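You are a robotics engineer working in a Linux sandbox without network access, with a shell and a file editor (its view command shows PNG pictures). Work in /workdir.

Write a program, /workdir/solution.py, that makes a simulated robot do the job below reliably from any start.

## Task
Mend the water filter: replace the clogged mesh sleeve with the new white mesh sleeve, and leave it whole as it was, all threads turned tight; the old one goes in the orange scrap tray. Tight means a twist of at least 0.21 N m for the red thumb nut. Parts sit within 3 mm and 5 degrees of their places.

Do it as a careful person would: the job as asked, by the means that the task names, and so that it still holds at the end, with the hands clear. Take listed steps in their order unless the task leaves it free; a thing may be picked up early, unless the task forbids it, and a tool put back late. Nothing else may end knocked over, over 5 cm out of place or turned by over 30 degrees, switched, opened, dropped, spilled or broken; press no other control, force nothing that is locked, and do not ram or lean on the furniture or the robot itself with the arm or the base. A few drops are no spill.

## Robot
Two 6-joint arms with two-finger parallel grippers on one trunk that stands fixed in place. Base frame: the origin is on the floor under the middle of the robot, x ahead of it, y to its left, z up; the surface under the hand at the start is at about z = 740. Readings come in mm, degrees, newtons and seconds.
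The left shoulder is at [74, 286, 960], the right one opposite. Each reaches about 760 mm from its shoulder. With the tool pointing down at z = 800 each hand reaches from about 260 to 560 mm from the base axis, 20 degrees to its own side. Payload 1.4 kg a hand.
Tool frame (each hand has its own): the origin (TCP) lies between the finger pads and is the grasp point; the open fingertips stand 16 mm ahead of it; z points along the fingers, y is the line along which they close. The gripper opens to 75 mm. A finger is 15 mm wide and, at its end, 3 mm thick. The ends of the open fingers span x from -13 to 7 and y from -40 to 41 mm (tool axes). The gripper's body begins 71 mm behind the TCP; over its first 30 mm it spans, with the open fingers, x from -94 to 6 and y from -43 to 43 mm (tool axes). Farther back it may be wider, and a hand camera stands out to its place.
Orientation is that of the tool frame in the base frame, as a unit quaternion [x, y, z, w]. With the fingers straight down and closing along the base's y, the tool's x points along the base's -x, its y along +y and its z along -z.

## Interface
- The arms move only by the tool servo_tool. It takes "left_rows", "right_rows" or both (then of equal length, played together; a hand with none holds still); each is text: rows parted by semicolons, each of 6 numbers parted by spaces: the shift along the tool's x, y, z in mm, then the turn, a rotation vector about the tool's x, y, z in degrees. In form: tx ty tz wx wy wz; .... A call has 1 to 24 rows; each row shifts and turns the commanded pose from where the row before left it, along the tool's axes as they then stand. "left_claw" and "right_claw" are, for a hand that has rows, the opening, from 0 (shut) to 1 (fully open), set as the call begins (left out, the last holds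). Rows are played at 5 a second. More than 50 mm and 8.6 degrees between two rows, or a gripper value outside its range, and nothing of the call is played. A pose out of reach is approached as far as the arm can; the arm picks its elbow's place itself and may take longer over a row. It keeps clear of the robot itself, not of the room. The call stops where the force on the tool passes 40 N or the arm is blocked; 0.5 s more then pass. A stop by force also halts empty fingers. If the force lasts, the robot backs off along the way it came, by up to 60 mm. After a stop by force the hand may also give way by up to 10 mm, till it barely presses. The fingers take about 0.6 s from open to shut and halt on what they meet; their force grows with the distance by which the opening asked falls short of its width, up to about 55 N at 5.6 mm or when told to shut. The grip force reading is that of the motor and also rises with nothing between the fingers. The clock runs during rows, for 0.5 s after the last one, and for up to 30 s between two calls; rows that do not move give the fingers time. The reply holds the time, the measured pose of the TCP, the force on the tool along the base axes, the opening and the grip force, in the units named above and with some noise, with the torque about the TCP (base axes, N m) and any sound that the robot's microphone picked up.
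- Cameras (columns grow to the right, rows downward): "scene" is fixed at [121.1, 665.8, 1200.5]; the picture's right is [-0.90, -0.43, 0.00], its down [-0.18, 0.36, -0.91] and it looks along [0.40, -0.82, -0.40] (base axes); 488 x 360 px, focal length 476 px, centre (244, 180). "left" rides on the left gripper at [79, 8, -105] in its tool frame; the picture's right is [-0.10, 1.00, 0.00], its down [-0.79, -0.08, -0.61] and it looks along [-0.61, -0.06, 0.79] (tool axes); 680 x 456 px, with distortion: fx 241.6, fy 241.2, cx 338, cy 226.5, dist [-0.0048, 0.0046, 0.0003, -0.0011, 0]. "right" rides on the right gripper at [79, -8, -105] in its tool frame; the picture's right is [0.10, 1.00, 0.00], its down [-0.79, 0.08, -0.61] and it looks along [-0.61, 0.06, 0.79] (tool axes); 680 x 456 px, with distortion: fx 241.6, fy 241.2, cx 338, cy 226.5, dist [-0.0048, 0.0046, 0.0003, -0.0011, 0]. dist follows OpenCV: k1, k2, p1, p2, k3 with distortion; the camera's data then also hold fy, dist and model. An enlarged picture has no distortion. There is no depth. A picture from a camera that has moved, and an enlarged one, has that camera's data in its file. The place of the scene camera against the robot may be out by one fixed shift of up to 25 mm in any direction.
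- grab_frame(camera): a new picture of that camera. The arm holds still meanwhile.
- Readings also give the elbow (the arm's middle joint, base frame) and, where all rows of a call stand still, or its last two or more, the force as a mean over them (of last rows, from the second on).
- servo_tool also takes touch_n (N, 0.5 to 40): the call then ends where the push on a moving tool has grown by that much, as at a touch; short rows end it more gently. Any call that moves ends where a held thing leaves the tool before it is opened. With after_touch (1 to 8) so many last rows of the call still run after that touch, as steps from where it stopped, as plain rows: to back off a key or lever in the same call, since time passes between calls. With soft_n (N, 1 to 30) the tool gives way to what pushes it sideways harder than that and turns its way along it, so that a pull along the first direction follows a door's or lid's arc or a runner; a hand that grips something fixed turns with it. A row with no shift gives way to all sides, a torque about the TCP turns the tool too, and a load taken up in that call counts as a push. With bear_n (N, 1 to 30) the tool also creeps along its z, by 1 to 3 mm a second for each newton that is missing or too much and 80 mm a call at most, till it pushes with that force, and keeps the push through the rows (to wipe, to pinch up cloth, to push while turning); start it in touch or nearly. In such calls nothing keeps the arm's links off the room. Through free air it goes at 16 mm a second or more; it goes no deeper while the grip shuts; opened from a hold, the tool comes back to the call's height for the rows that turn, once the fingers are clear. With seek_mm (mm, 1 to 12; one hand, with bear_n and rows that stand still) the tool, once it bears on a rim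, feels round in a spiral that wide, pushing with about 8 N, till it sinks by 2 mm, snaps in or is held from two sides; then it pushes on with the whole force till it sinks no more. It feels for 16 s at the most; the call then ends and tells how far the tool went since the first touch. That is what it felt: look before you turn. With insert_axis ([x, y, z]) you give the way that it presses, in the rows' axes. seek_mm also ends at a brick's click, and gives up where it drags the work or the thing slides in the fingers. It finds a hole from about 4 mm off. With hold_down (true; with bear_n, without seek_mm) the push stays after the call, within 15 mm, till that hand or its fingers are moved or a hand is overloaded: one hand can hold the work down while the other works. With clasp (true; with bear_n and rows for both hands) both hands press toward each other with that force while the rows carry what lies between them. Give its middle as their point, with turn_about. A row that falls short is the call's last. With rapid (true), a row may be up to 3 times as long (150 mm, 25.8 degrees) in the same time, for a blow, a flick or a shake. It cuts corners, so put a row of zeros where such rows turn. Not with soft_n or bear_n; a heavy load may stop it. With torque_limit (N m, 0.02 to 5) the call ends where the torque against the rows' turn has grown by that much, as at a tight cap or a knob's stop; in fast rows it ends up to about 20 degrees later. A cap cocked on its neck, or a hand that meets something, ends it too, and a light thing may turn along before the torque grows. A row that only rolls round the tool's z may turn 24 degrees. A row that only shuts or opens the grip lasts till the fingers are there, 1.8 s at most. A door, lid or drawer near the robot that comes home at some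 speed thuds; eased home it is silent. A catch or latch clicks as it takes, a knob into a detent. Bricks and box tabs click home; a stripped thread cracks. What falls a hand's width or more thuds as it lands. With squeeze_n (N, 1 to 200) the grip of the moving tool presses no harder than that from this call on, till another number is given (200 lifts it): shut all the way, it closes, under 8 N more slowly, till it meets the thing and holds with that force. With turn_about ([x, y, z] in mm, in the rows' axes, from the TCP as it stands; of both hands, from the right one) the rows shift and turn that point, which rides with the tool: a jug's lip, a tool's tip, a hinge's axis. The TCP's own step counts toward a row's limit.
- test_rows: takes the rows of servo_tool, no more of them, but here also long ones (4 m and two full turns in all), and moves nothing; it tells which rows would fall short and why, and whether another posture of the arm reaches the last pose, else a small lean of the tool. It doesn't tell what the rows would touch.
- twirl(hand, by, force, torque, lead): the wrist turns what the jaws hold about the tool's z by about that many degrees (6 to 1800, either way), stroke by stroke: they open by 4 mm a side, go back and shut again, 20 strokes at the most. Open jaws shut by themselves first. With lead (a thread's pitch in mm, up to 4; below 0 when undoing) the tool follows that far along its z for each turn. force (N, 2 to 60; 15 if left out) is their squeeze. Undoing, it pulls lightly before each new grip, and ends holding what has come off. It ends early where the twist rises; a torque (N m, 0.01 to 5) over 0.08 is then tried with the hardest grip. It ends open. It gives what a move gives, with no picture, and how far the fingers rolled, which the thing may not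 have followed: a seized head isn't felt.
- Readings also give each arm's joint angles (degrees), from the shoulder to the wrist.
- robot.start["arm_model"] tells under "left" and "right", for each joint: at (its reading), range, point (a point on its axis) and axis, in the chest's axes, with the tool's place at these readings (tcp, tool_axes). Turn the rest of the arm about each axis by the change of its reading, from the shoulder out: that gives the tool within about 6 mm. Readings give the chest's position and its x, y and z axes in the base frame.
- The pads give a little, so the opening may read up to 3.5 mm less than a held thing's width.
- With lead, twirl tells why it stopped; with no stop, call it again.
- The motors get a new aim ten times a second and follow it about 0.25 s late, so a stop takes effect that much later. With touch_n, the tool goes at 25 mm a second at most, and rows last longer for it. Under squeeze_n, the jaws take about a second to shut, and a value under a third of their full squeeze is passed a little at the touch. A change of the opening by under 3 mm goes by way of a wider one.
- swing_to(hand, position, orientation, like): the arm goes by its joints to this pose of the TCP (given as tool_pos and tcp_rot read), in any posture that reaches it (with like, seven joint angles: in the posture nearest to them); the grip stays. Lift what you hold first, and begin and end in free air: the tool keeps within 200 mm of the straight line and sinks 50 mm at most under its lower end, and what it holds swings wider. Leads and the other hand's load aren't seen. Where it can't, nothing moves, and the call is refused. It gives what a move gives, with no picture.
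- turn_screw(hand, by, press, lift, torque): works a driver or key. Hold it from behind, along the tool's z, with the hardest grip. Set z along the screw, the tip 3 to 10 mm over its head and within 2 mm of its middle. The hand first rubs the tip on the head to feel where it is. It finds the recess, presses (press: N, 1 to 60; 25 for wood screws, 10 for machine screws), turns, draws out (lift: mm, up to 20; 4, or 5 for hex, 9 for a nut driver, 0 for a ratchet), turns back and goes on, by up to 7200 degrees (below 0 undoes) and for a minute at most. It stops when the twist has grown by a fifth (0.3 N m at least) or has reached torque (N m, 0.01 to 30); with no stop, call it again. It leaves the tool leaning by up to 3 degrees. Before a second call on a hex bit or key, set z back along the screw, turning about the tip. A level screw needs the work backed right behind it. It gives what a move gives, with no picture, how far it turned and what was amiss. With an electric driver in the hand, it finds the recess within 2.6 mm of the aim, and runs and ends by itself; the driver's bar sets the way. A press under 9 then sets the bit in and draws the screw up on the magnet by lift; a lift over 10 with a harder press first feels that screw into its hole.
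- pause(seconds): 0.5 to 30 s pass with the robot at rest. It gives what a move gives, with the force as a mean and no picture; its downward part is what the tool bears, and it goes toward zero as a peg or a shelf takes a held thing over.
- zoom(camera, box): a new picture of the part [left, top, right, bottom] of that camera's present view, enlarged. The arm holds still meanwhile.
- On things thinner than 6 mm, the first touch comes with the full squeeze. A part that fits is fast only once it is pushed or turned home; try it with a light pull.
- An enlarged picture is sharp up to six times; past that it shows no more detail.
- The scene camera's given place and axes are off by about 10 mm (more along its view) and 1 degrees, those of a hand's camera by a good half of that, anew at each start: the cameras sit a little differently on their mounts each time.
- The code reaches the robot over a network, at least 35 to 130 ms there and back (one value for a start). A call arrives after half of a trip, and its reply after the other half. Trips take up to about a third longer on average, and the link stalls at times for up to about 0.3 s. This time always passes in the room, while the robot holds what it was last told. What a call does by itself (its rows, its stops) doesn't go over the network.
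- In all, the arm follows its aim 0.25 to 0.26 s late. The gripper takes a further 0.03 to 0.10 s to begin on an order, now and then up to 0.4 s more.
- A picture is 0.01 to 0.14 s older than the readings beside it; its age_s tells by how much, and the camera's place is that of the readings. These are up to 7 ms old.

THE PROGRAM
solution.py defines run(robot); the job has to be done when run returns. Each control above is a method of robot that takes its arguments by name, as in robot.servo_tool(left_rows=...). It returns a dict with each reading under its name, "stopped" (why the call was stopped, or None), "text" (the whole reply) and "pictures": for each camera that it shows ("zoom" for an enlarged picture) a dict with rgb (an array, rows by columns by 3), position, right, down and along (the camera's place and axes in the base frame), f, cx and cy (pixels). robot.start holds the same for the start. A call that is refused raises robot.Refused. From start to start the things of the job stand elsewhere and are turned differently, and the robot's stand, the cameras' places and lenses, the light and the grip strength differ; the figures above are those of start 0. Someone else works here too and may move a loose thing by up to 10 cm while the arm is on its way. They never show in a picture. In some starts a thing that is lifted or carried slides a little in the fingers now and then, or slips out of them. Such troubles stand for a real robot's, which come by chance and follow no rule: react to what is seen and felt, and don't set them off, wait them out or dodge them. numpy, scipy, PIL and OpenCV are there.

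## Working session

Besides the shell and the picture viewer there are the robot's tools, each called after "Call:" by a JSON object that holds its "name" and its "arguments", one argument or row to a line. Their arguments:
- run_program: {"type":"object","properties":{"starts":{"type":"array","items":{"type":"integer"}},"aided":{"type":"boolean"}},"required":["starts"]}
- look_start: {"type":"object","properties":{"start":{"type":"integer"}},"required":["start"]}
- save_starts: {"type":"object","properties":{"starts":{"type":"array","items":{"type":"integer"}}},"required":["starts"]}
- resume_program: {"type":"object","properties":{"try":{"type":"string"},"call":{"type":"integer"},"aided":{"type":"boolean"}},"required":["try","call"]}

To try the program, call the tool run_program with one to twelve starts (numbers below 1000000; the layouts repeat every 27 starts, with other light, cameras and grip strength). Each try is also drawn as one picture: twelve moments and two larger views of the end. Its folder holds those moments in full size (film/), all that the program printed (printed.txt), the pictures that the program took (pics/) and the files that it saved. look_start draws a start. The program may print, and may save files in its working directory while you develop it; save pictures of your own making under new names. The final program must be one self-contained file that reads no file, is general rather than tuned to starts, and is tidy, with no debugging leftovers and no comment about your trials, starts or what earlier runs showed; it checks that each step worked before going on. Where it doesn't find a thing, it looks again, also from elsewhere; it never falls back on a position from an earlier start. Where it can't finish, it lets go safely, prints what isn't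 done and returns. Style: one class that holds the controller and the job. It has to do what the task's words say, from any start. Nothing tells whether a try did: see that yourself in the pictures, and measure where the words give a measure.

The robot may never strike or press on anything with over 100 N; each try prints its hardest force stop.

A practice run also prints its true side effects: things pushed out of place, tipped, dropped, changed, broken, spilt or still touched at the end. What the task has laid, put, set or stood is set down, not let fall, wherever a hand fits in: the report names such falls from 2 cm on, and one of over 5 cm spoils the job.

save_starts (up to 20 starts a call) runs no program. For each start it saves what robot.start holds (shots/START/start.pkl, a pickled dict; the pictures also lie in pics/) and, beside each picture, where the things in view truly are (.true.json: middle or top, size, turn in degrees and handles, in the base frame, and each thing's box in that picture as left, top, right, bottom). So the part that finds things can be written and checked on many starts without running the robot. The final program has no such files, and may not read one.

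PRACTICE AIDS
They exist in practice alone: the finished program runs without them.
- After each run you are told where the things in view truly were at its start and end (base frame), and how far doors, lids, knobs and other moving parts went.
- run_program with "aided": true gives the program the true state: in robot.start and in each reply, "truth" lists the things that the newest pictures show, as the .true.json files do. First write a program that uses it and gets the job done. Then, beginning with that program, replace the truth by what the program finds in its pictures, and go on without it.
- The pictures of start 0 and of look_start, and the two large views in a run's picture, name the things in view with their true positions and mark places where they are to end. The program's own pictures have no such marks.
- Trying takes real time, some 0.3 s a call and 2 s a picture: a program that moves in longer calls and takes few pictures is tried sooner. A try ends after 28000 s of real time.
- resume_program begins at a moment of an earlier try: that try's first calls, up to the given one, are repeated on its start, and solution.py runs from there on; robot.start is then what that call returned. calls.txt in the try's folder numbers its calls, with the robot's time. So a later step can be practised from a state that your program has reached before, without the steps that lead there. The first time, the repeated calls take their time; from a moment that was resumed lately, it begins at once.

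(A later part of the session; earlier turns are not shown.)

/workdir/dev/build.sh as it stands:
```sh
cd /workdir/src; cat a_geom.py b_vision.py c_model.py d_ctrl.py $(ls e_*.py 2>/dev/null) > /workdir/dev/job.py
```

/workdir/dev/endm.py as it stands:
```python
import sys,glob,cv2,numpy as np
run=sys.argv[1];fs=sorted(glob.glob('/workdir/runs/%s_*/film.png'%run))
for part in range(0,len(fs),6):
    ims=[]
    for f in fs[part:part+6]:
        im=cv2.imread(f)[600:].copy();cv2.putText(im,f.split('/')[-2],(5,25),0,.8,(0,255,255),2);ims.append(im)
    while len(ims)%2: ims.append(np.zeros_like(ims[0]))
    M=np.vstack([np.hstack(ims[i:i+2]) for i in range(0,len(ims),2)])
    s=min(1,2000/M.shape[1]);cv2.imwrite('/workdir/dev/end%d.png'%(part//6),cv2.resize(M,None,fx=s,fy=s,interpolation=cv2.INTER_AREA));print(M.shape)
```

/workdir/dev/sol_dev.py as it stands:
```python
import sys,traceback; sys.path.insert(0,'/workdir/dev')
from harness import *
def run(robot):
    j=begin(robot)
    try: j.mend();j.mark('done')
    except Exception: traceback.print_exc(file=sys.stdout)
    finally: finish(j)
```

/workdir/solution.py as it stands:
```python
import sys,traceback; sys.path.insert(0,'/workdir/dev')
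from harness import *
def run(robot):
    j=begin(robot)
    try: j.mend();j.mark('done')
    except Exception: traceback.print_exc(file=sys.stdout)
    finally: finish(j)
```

View /workdir/dev/end0.png

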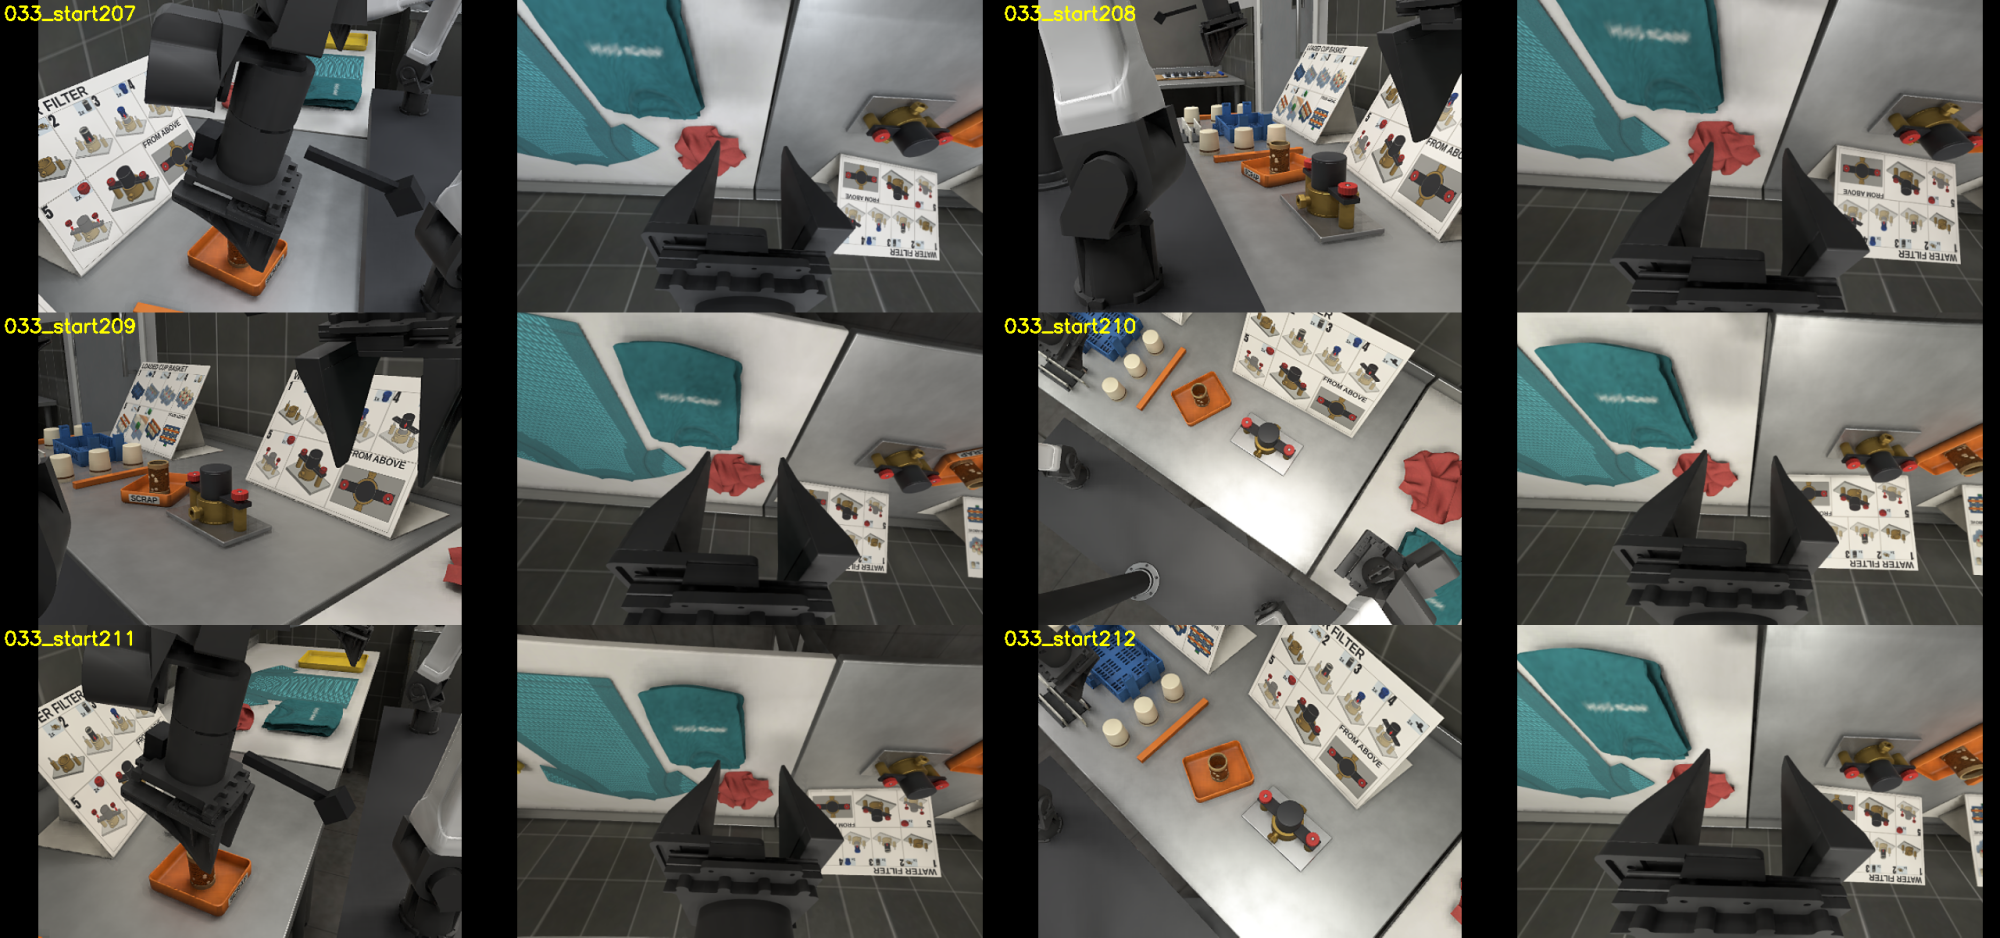

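View /workdir/dev/end1.png

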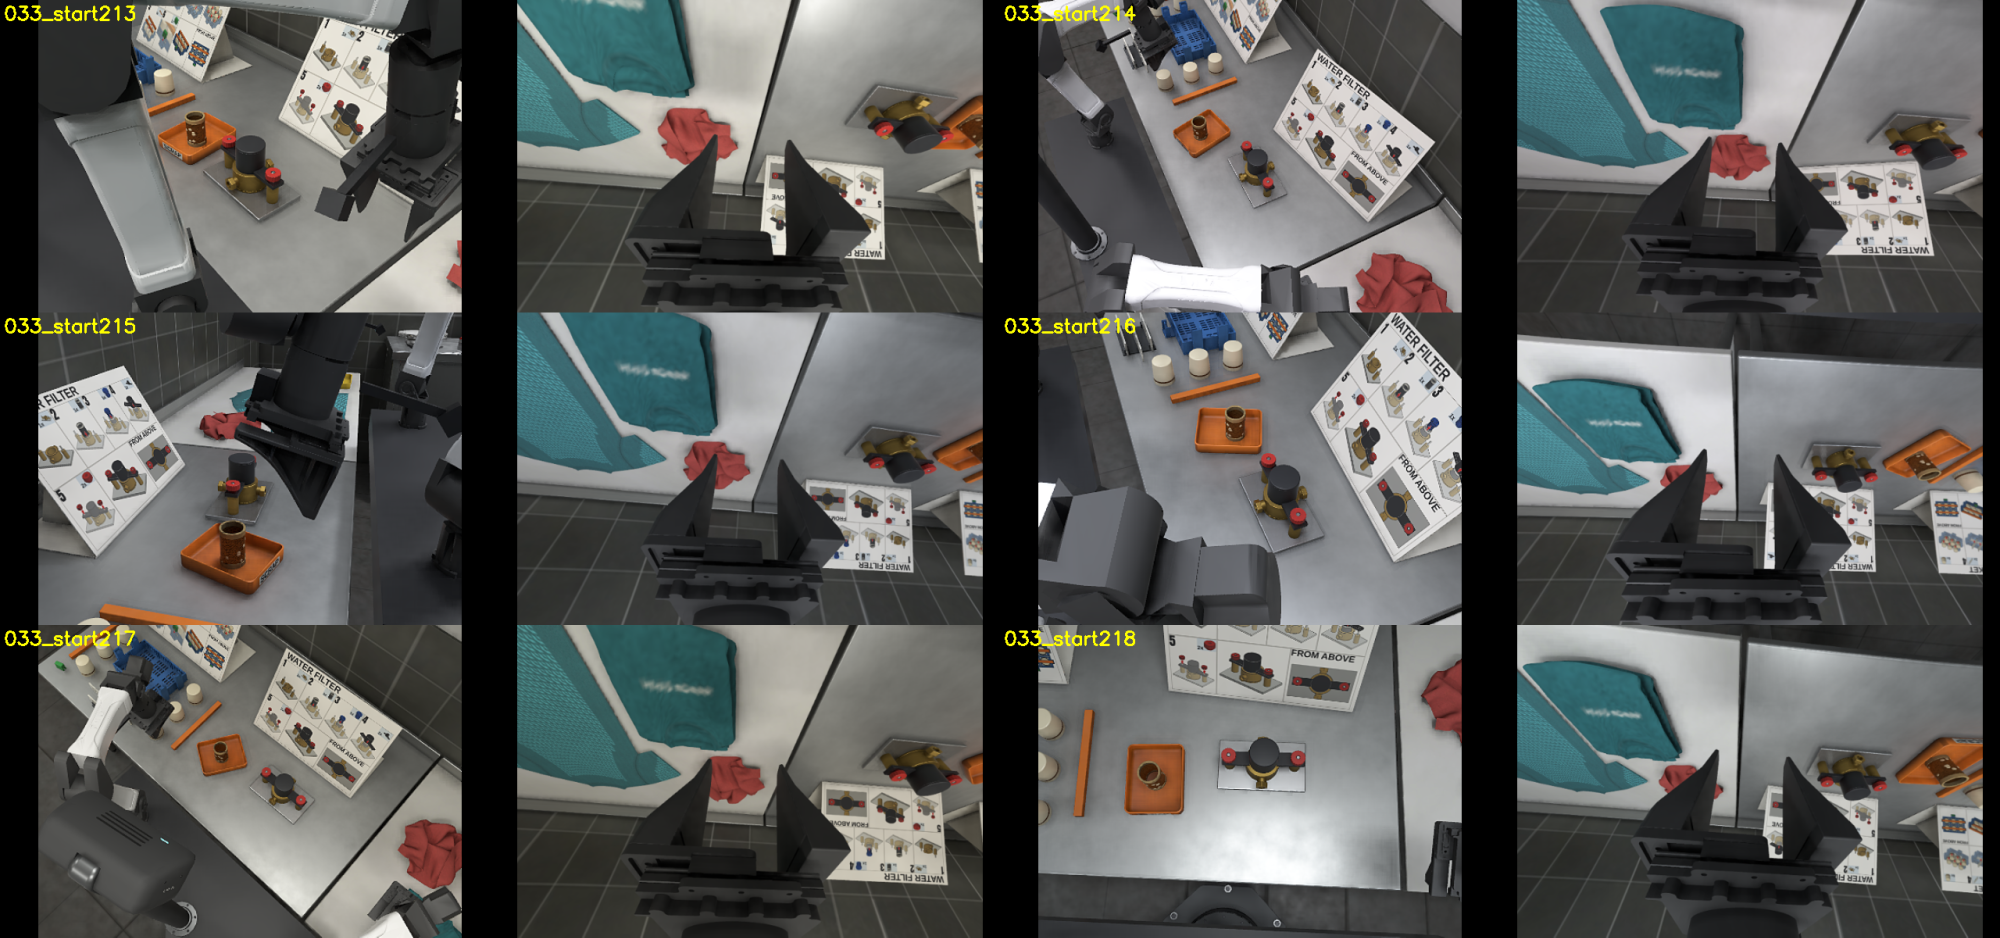

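```bash
cd /workdir; bash dev/build.sh && cp dev/job.py solution.py && cp solution.py dev/good_034.py; python3 -m pyflakes solution.py 2>&1 | head; grep -n -E 'open\(|pickle|import ' solution.py; wc solution.py
```

```text
python3.13: No module named pyflakes
7:from contextlib import suppress
8:from itertools import product
9:from types import SimpleNamespace as Bag
11:import cv2
12:import numpy as np
13:from scipy.spatial.transform import Rotation
 1655 10262 83506 solution.py
```

Call:
{"name": "run_program", "arguments": {
  "starts": [219,220,221,222,223,224,225,226,227,228,229,230]
}}

```text
start 219: the program ran to its end; ended at 960 s after 444 calls; force stops 0; side effects: none; picture: runs/034_start219/film.png
truly, at the start (base frame, mm): 
truly, at the end (base frame, mm): 
The filter is mended.

start 220: the program ran to its end; ended at 990 s after 449 calls; force stops 0; side effects: none; picture: runs/034_start220/film.png
truly, at the start (base frame, mm): 
truly, at the end (base frame, mm): 
The filter is mended.

start 221: the program ran to its end; ended at 941 s after 447 calls; force stops 0; side effects: none; picture: runs/034_start221/film.png
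truly, at the start (base frame, mm): 
truly, at the end (base frame, mm): 
The filter is mended.

start 222: the program ran to its end; ended at 982 s after 475 calls; force stops 0; side effects: none; picture: runs/034_start222/film.png
truly, at the start (base frame, mm): 
truly, at the end (base frame, mm): 
The cover is not where it should be; looking for it.
The filter is mended.

start 223: the program ran to its end; ended at 958 s after 450 calls; force stops 0; side effects: none; picture: runs/034_start223/film.png
truly, at the start (base frame, mm): 
truly, at the end (base frame, mm): 
The filter is mended.

start 224: the program ran to its end; ended at 986 s after 453 calls; force stops 0; side effects: none; picture: runs/034_start224/film.png
truly, at the start (base frame, mm): 
truly, at the end (base frame, mm): 
The filter is mended.

start 225: the program ran to its end; ended at 1002 s after 465 calls; force stops 0; side effects: none; picture: runs/034_start225/film.png
truly, at the start (base frame, mm): 
truly, at the end (base frame, mm): 
The new sleeve is not where it should be; looking for it.
The filter is mended.

start 226: the program ran to its end; ended at 984 s after 472 calls; force stops 0; side effects: none; picture: runs/034_start226/film.png
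truly, at the start (base frame, mm): 
truly, at the end (base frame, mm): 
The filter is mended.

start 227: the program ran to its end; ended at 951 s after 454 calls; force stops 0; side effects: none; picture: runs/034_start227/film.png
truly, at the start (base frame, mm): 
truly, at the end (base frame, mm): 
The filter is mended.

start 228: the program ran to its end; ended at 985 s after 498 calls; force stops 0; side effects: none; picture: runs/034_start228/film.png
truly, at the start (base frame, mm): 
truly, at the end (base frame, mm): 
The filter is mended.

start 229: the program ran to its end; ended at 1000 s after 477 calls; force stops 0; side effects: none; picture: runs/034_start229/film.png
truly, at the start (base frame, mm): 
truly, at the end (base frame, mm): 
The right nut is not where it should be; looking for it.
The filter is mended.

start 230: the program ran to its end; ended at 941 s after 448 calls; force stops 0; side effects: none; picture: runs/034_start230/film.png
truly, at the start (base frame, mm): 
truly, at the end (base frame, mm): 
The left nut is not where it should be; looking for it.
The filter is mended.
```

```bash
cd /workdir; export OMP_NUM_THREADS=1; python3 dev/endm.py 034; ls runs/034_start219 | head; head -5 runs/034_start219/calls.txt; tail -5 runs/034_start219/calls.txt; cat dev/zm.py
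```

```text
(1200, 2560, 3)
(1200, 2560, 3)
calls.txt
film
film.png
pics
printed.txt
solution.py
1 3.6 s servo_tool
2 5.3 s servo_tool
3 5.4 s zoom
4 7.1 s servo_tool
5 7.2 s zoom
440 951.2 s zoom
441 952.8 s servo_tool
442 954.2 s servo_tool
443 955.7 s servo_tool
444 959.9 s servo_tool
import sys,glob,cv2,numpy as np
run,a,b=sys.argv[1],int(sys.argv[2]),int(sys.argv[3])
d='/workdir/runs/'+run
calls=[int(l.split()[0]) for l in open(d+'/calls.txt') if 'zoom' in l]
pics=sorted(glob.glob(d+'/pics/*_zoom.png'),key=lambda f:int(f.split('/')[-1].split('_')[0]))
ims=[]
for c,f in zip(calls,pics):
    if a<=c<=b:
        im=cv2.resize(cv2.imread(f),(510,342));cv2.putText(im,str(c),(5,25),0,.8,(0,255,255),2);ims.append(im)
while len(ims)%4: ims.append(np.zeros_like(ims[0]))
cv2.imwrite('/workdir/dev/m.png',np.vstack([np.hstack(ims[i:i+4]) for i in range(0,len(ims),4)]));print(len(calls),len(pics))
```

View /workdir/dev/end0.png

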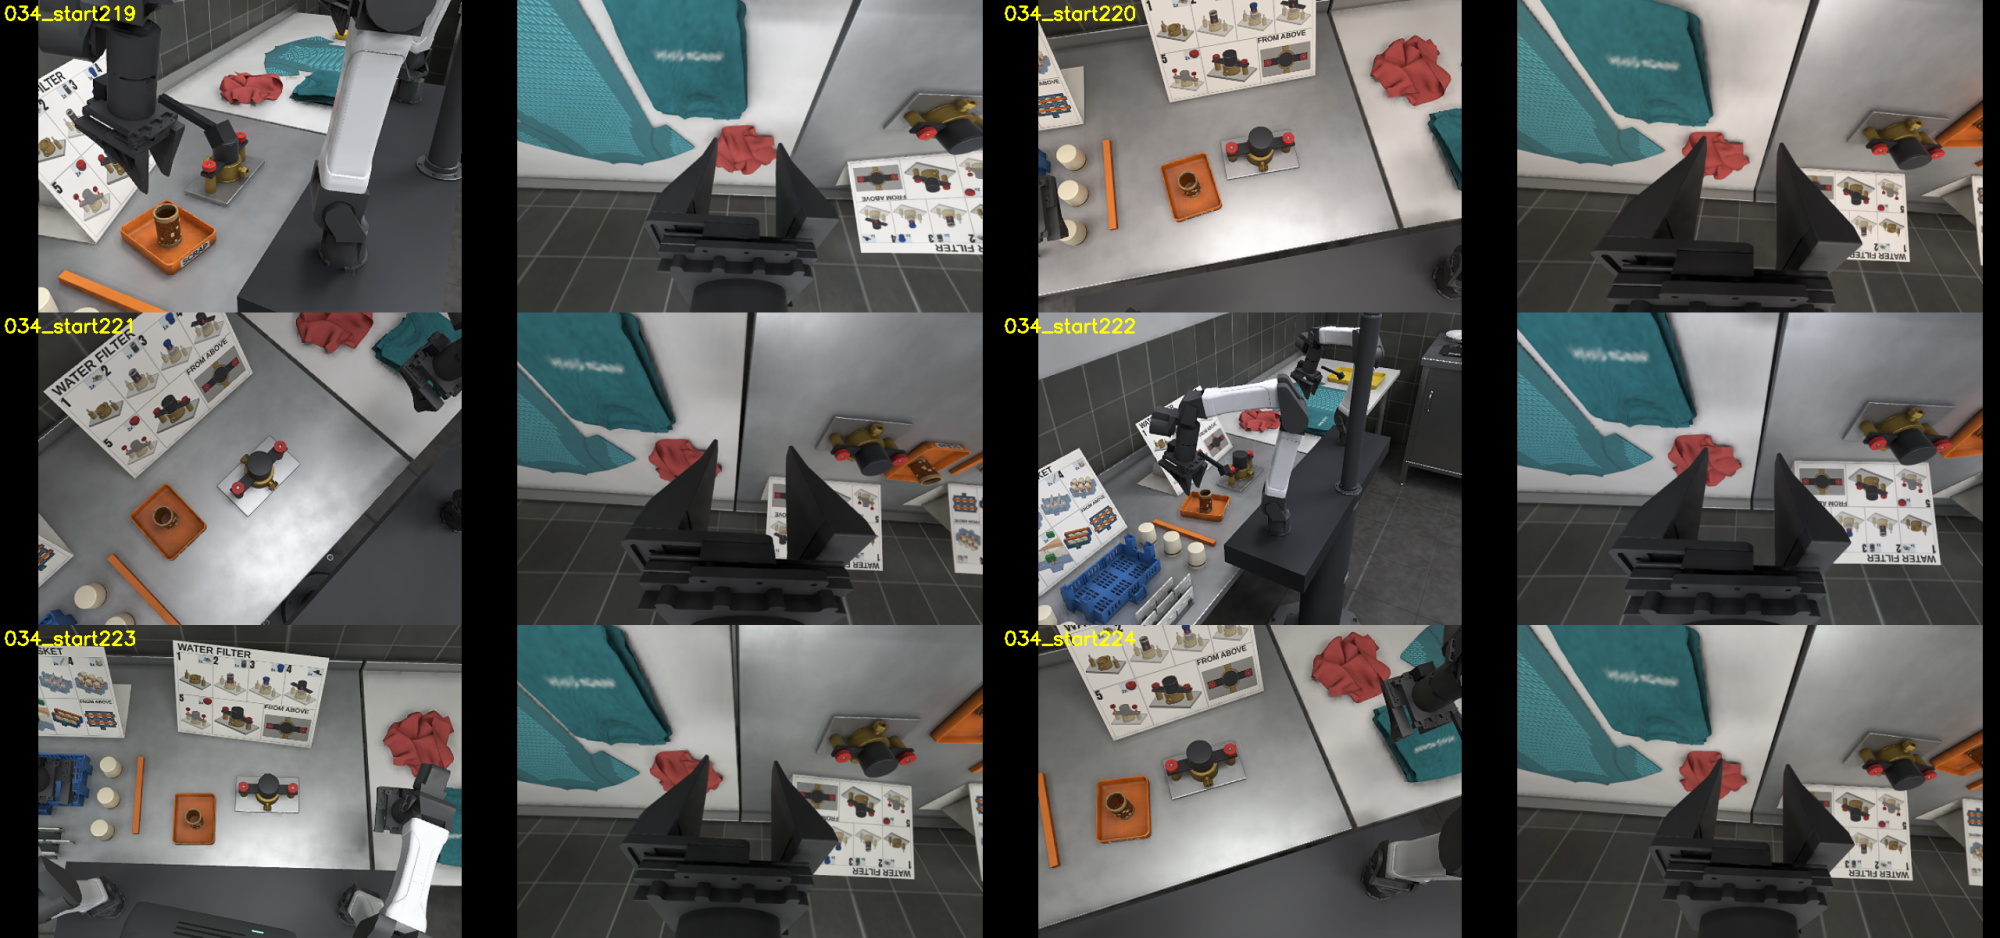

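View /workdir/dev/end1.png

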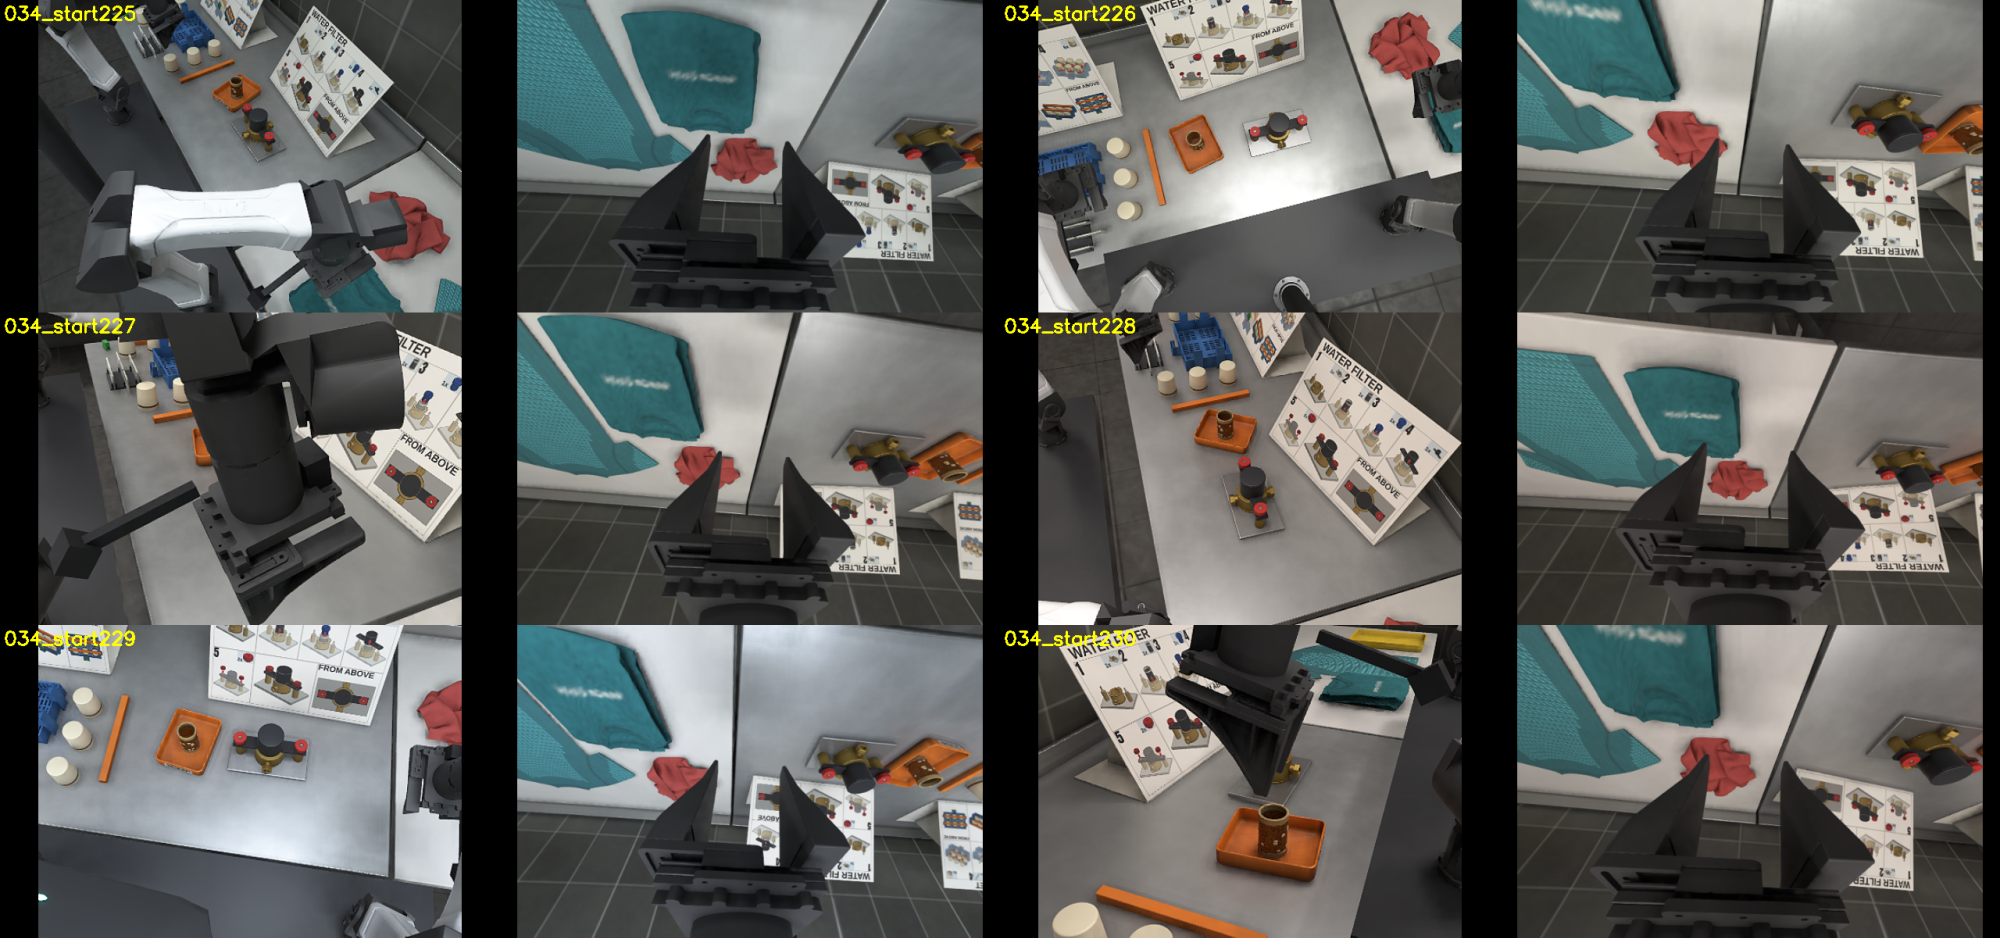

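```bash
cd /workdir; export OMP_NUM_THREADS=1; cat > dev/zm2.py <<'EOF'
import sys,glob,cv2,json,numpy as np
# pictures round the wide (search) views taken after the opening survey
for run in sys.argv[1:]:
    d='/workdir/runs/'+run
    calls=[int(l.split()[0]) for l in open(d+'/calls.txt') if 'zoom' in l]
    pics=sorted(glob.glob(d+'/pics/*_zoom.png'),key=lambda f:int(f.split('/')[-1].split('_')[0]))
    fs=[json.load(open(p[:-4]+'.json'))['f'] for p in pics]
    print(run,[c for c,f in zip(calls,fs) if f<270 and c>70])
EOF
python3 dev/zm2.py 034_start219 034_start222 034_start225 034_start229 034_start230
```

```text
034_start219 [83, 138, 159, 182, 204]
034_start222 [84, 137, 159, 182, 204, 306]
034_start225 [85, 140, 162, 185, 208, 224]
034_start229 [85, 136, 160, 184, 209, 404]
034_start230 [87, 142, 149, 167, 191, 214]
```

```bash
cd /workdir; export OMP_NUM_THREADS=1; cat > dev/zm3.py <<'EOF'
import sys,glob,cv2,json,numpy as np
rows=[]
for spec in sys.argv[1:]:
    run,c0=spec.split(':');d='/workdir/runs/'+run
    calls=[int(l.split()[0]) for l in open(d+'/calls.txt') if 'zoom' in l]
    pics=sorted(glob.glob(d+'/pics/*_zoom.png'),key=lambda f:int(f.split('/')[-1].split('_')[0]))
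    k=calls.index(int(c0));ims=[]
    for c,f in list(zip(calls,pics))[k-3:k+3]:
        im=cv2.resize(cv2.imread(f),(340,228));cv2.putText(im,'%s %d'%(run[-3:],c),(5,22),0,.7,(0,255,255),2);ims.append(im)
    rows.append(np.hstack(ims))
cv2.imwrite('/workdir/dev/m.png',np.vstack(rows))
EOF
python3 dev/zm3.py 034_start222:306 034_start225:224 034_start229:404 034_start230:149
```

```text
(no output)
```

View /workdir/dev/m.png

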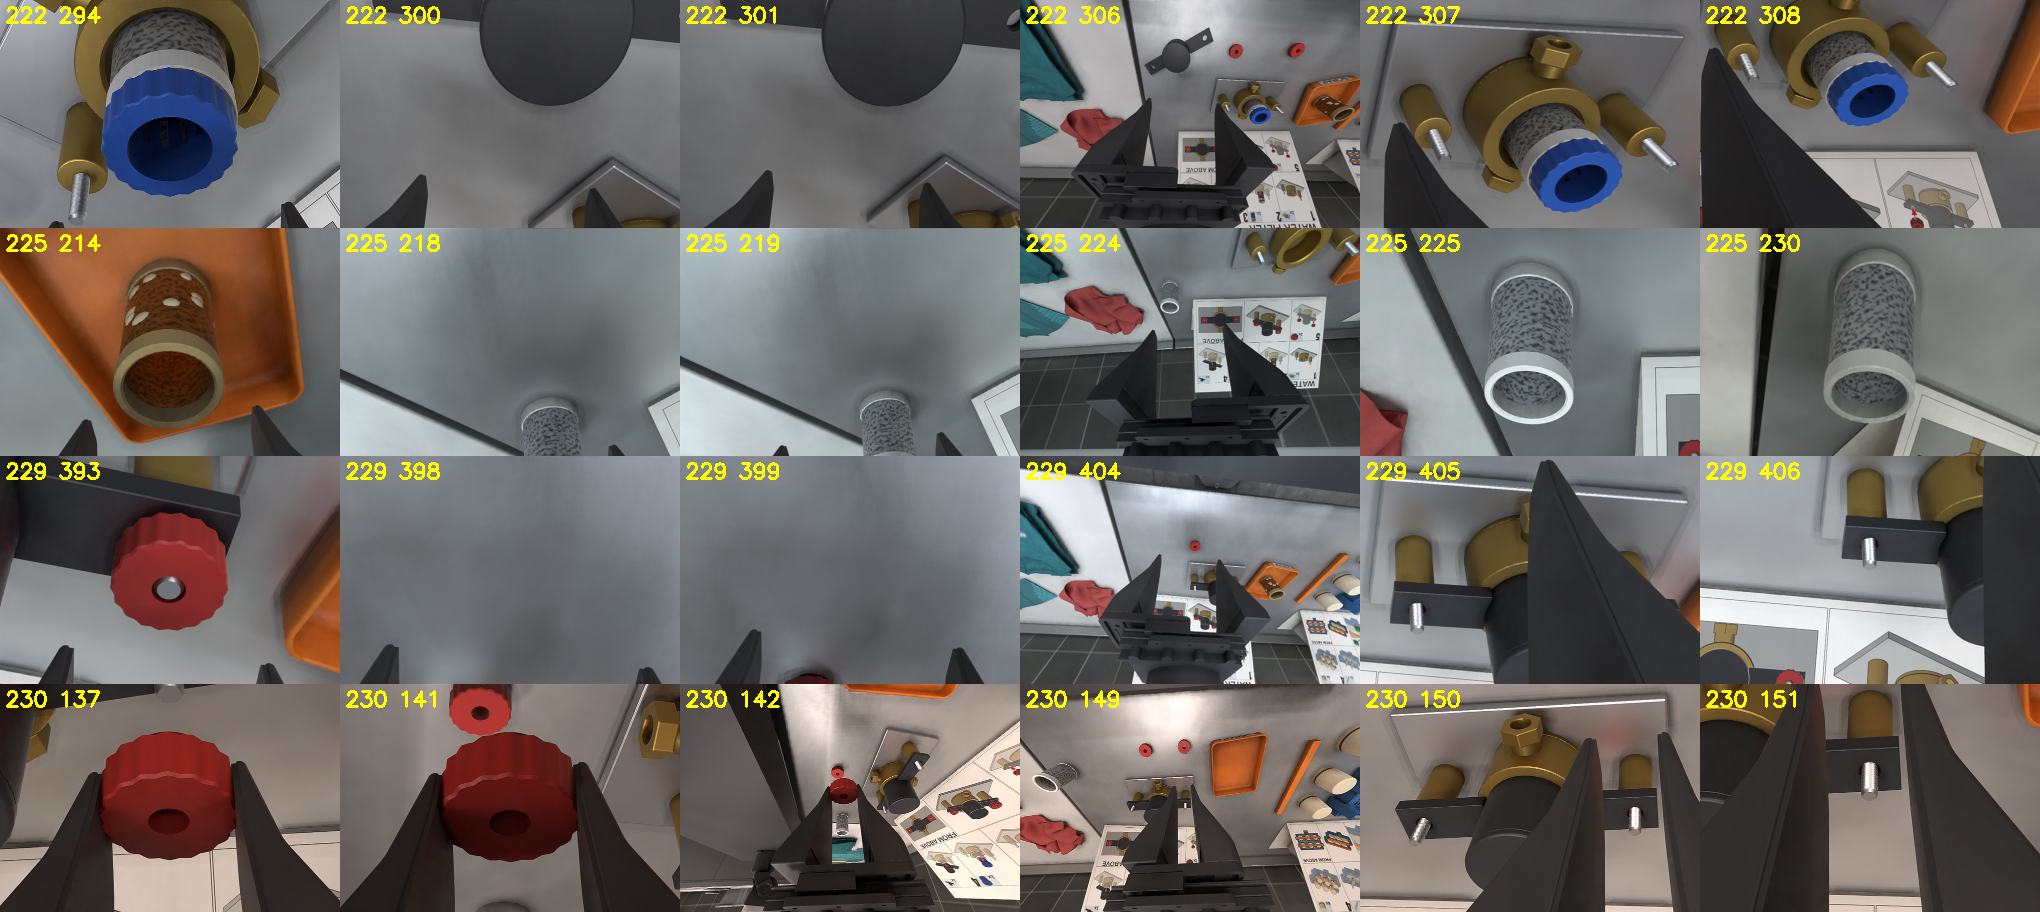

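```bash
cd /workdir; export OMP_NUM_THREADS=1; sed -n 136,160p runs/034_start230/calls.txt; sed -n 136,150p runs/034_start219/calls.txt; python3 dev/zm.py 034_start230 141 170
```

```text
136 318.3 s servo_tool
137 318.4 s zoom
138 322.3 s servo_tool
139 326.1 s servo_tool
140 326.8 s swing_to
141 326.9 s zoom
142 327.3 s zoom
143 330.6 s servo_tool
144 331.8 s servo_tool
145 333.4 s servo_tool
146 334.2 s swing_to
147 338.7 s servo_tool
148 339.4 s swing_to
149 339.6 s zoom
150 339.6 s zoom
151 340.0 s zoom
152 341.0 s zoom
153 344.0 s servo_tool
154 344.7 s swing_to
155 344.8 s zoom
156 347.0 s servo_tool
157 347.0 s zoom
158 349.6 s servo_tool
159 351.1 s servo_tool
160 355.1 s servo_tool
136 336.6 s swing_to
137 336.8 s zoom
138 337.3 s zoom
139 342.5 s servo_tool
140 344.3 s servo_tool
141 345.4 s servo_tool
142 346.6 s servo_tool
143 348.5 s servo_tool
144 348.6 s zoom
145 352.0 s servo_tool
146 356.3 s servo_tool
147 357.1 s swing_to
148 357.3 s zoom
149 359.5 s servo_tool
150 359.6 s zoom
107 107
```

View /workdir/dev/m.png

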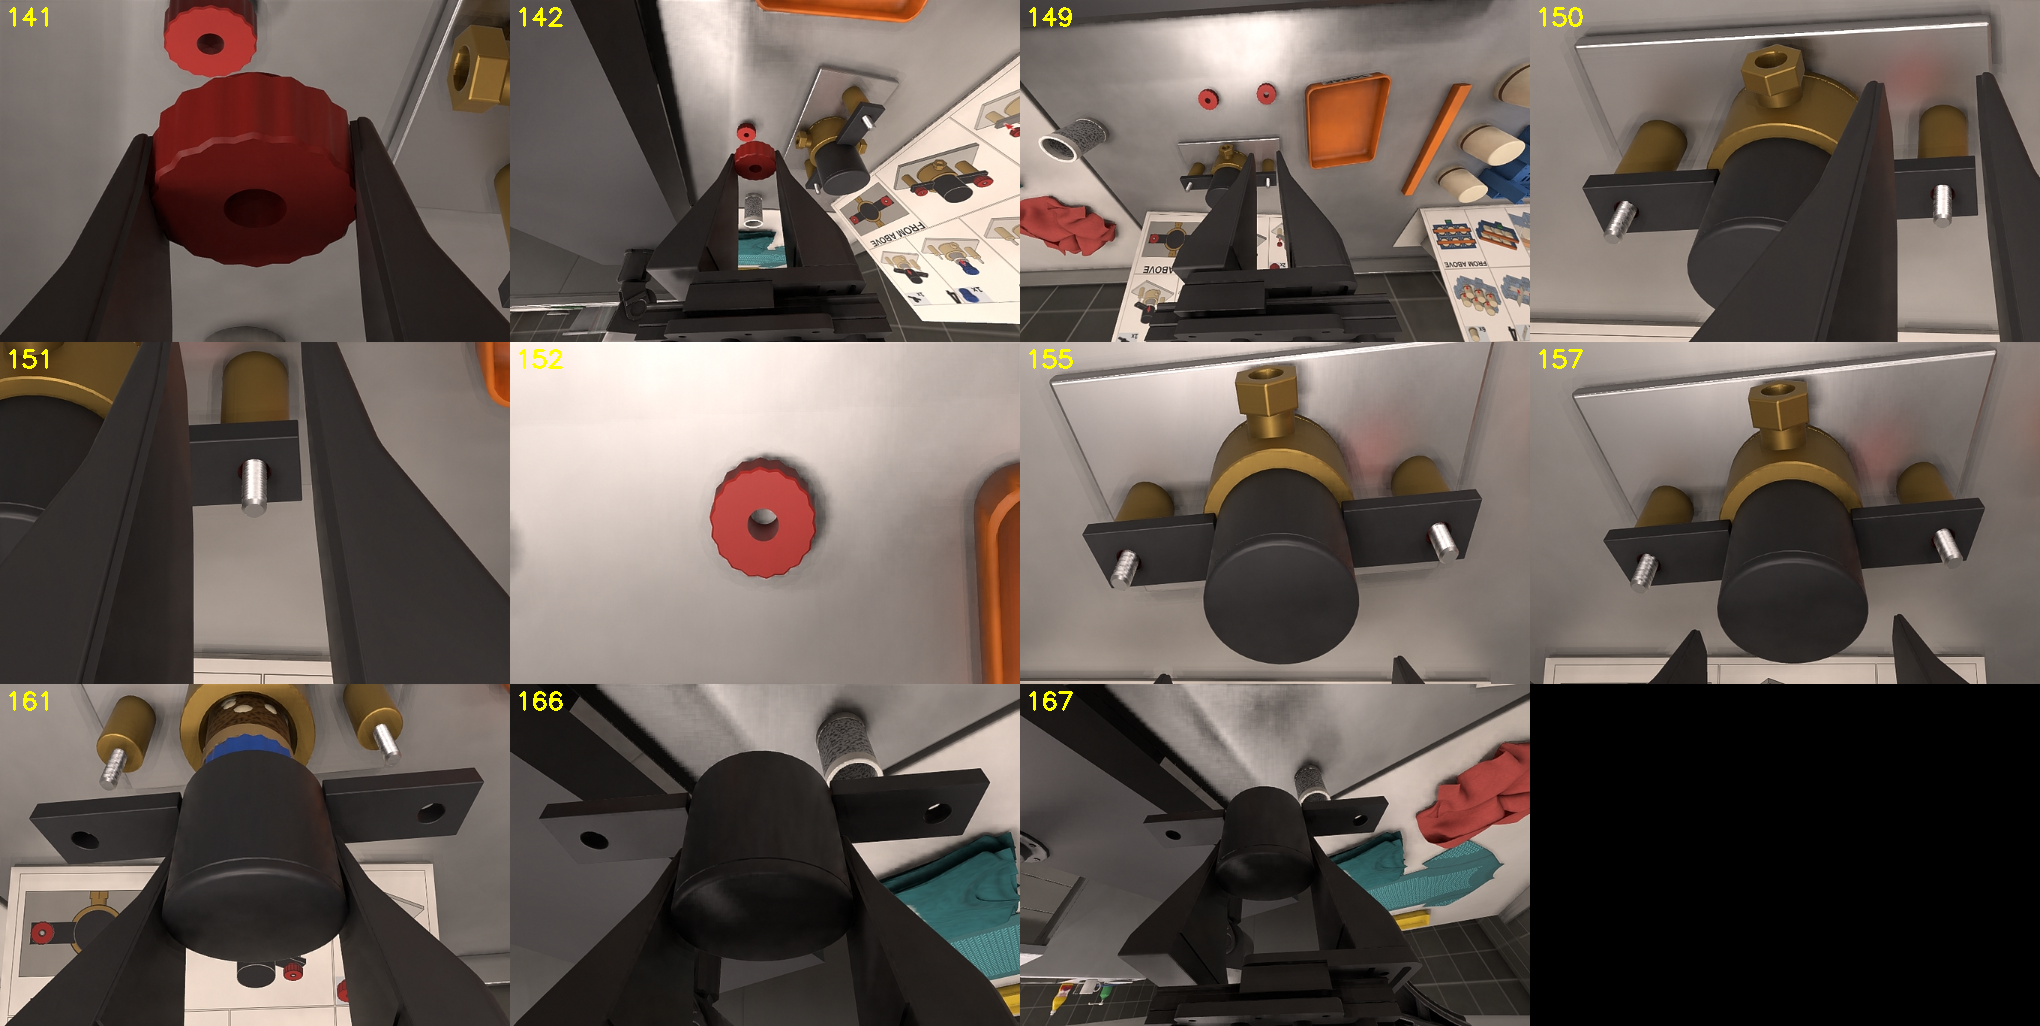

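```bash
cd /workdir; cp dev/sol_dev.py solution.py
```

```text
(no output)
```

Call:
{"name": "run_program", "arguments": {
  "starts": [5231,5232,5233,5234,5235,5236,5237,5238,5239,5240,5241,5242]
}}

```text
start 5231: the program ran to its end; ended at 941 s after 479 calls; force stops 0; side effects: none; picture: runs/035_start5231/film.png
truly, at the start (base frame, mm): 
truly, at the end (base frame, mm): 
The filter is mended.

start 5232: the program ran to its end; ended at 990 s after 486 calls; force stops 0; side effects: none; picture: runs/035_start5232/film.png
truly, at the start (base frame, mm): 
truly, at the end (base frame, mm): 
#369 wiggle left nut 16.9 7.7
#443 wiggle right nut 16.6 9.4
The filter is mended.

start 5233: the program ran to its end; ended at 943 s after 477 calls; force stops 0; side effects: none; picture: runs/035_start5233/film.png
truly, at the start (base frame, mm): 
truly, at the end (base frame, mm): 
The filter is mended.

start 5234: the program ran to its end; ended at 946 s after 464 calls; force stops 0; side effects: none; picture: runs/035_start5234/film.png
truly, at the start (base frame, mm): 
truly, at the end (base frame, mm): 
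The filter is mended.

start 5235: the program ran to its end; ended at 968 s after 473 calls; force stops 0; side effects: none; picture: runs/035_start5235/film.png
truly, at the start (base frame, mm): 
truly, at the end (base frame, mm): 
#272 strainer sits False [-0.96  2.17  0.3 ] lean 1.3 yaw 73.9
#360 wiggle left nut 14.4 6.6
#428 wiggle right nut 15.7 6.7
The filter is mended.

start 5236: the program ran to its end; ended at 944 s after 492 calls; force stops 0; side effects: none; picture: runs/035_start5236/film.png
truly, at the start (base frame, mm): 
truly, at the end (base frame, mm): 
#416 wiggle right nut 15.1 12.1
The filter is mended.

start 5237: the program ran to its end; ended at 950 s after 474 calls; force stops 0; side effects: none; picture: runs/035_start5237/film.png
truly, at the start (base frame, mm): 
truly, at the end (base frame, mm): 
#227 SLID new sleeve [ 2.21  1.18 -2.66] 1.2
The filter is mended.

start 5238: the program ran to its end; ended at 1032 s after 544 calls; force stops 0; side effects: none; picture: runs/035_start5238/film.png
truly, at the start (base frame, mm): 
truly, at the end (base frame, mm): 
The filter is mended.

start 5239: the program ran to its end; ended at 768 s after 438 calls; force stops 0; side effects: none; picture: runs/035_start5239/film.png
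truly, at the start (base frame, mm): 
truly, at the end (base frame, mm): 
  #142 STOPPED stopped in row 10 (left hand): the held thing left the tool
The left nut is not where it should be; looking for it.
The left nut is not where it should be; looking for it.
The left nut is not where it should be; looking for it.
The left nut is not where it should be; looking for it.
The left nut is not where it should be; looking for it.
The left nut is not where it should be; looking for it.
The left nut is not where it should be; looking for it.
The left nut is not where it should be; looking for it.
Stopped: the left nut would not go where it belongs.
Not done: tighten the left nut, tighten the right nut.

start 5240: the program ran to its end; ended at 942 s after 482 calls; force stops 0; side effects: none; picture: runs/035_start5240/film.png
truly, at the start (base frame, mm): 
truly, at the end (base frame, mm): 
The filter is mended.

start 5241: the program ran to its end; ended at 921 s after 446 calls; force stops 0; side effects: none; picture: runs/035_start5241/film.png
truly, at the start (base frame, mm): 
truly, at the end (base frame, mm): 
The filter is mended.

start 5242: the program ran to its end; ended at 990 s after 475 calls; force stops 0; side effects: none; picture: runs/035_start5242/film.png
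truly, at the start (base frame, mm): 
truly, at the end (base frame, mm): 
The filter is mended.
```

Call:
{"name": "run_program", "arguments": {
  "starts": [5243,5244,5245,5246,5247,5248,5249,5250,5251,5252,5253,5254]
}}

```text
start 5243: the program ran to its end; ended at 1022 s after 548 calls; force stops 0; side effects: none; picture: runs/036_start5243/film.png
truly, at the start (base frame, mm): 
truly, at the end (base frame, mm): 
  #90 STOPPED stopped in row 15 (right hand): the held thing left the tool
The right nut is not where it should be; looking for it.
#406 SLID right nut [  8.94  -1.02 -18.22] 11.6
The right nut is not where it should be; looking for it.
#473 right nut sits False [ 0.53  0.26 -6.08] lean 0.4 yaw 0.0
#488 right nut sits False [ 0.3  -0.35 -6.12] lean 0.3 yaw -0.0
#502 right nut sits False [-0.05 -0.15 -5.59] lean 0.6 yaw 0.0
#516 right nut sits False [ 0.35 -0.06 -6.15] lean 0.3 yaw 0.0
#530 right nut sits False [ 0.1  -0.12 -5.71] lean 0.6 yaw -0.0
#544 right nut sits False [ 0.26 -0.31 -5.71] lean 0.6 yaw 0.0
Stopped: the right nut would not go where it belongs.
Not done: tighten the right nut.

start 5244: the program ran to its end; ended at 914 s after 443 calls; force stops 0; side effects: none; picture: runs/036_start5244/film.png
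truly, at the start (base frame, mm): 
truly, at the end (base frame, mm): 
The filter is mended.

start 5245: the program ran to its end; ended at 914 s after 455 calls; force stops 0; side effects: none; picture: runs/036_start5245/film.png
truly, at the start (base frame, mm): 
truly, at the end (base frame, mm): 
  #84 STOPPED stopped in row 17 (right hand): the held thing left the tool
The right nut is not where it should be; looking for it.
The filter is mended.

start 5246: the program ran to its end; ended at 981 s after 476 calls; force stops 0; side effects: none; picture: runs/036_start5246/film.png
truly, at the start (base frame, mm): 
truly, at the end (base frame, mm): 
The filter is mended.

start 5247: the program ran to its end; ended at 934 s after 456 calls; force stops 0; side effects: none; picture: runs/036_start5247/film.png
truly, at the start (base frame, mm): 
truly, at the end (base frame, mm): 
#405 wiggle right nut 16.5 10.9
The filter is mended.

start 5248: the program ran to its end; ended at 922 s after 454 calls; force stops 0; side effects: none; picture: runs/036_start5248/film.png
truly, at the start (base frame, mm): 
truly, at the end (base frame, mm): 
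The right nut is not where it should be; looking for it.
#412 wiggle right nut 16.4 8.6
The filter is mended.

start 5249: the program ran to its end; ended at 940 s after 441 calls; force stops 0; side effects: none; picture: runs/036_start5249/film.png
truly, at the start (base frame, mm): 
truly, at the end (base frame, mm): 
#229 SLID new sleeve [1.78 0.01 6.18] 0.8
The filter is mended.

start 5250: the program ran to its end; ended at 1318 s after 890 calls; force stops 0; side effects: none; picture: runs/036_start5250/film.png
truly, at the start (base frame, mm): 
truly, at the end (base frame, mm): 
  #301 STOPPED stopped in row 8 (left hand): the held thing left the tool
  #301 heard: thud
The cover is not where it should be; looking for it.
Stopped: the cover was not found.
Not done: put in the cover, tighten the left nut, tighten the right nut.

start 5251: the program ran to its end; ended at 893 s after 437 calls; force stops 0; side effects: none; picture: runs/036_start5251/film.png
truly, at the start (base frame, mm): 
truly, at the end (base frame, mm): 
The filter is mended.

start 5252: the program ran to its end; ended at 973 s after 472 calls; force stops 0; side effects: none; picture: runs/036_start5252/film.png
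truly, at the start (base frame, mm): 
truly, at the end (base frame, mm): 
#429 wiggle right nut 15.9 10.7
The filter is mended.

start 5253: the program ran to its end; ended at 1052 s after 562 calls; force stops 0; side effects: none; picture: runs/036_start5253/film.png
truly, at the start (base frame, mm): 
truly, at the end (base frame, mm): 
The filter is mended.

start 5254: the program ran to its end; ended at 916 s after 447 calls; force stops 0; side effects: none; picture: runs/036_start5254/film.png
truly, at the start (base frame, mm): 
truly, at the end (base frame, mm): 
#398 wiggle right nut 16.1 14.6
#398 blocked right nut 14.6
The filter is mended.
```

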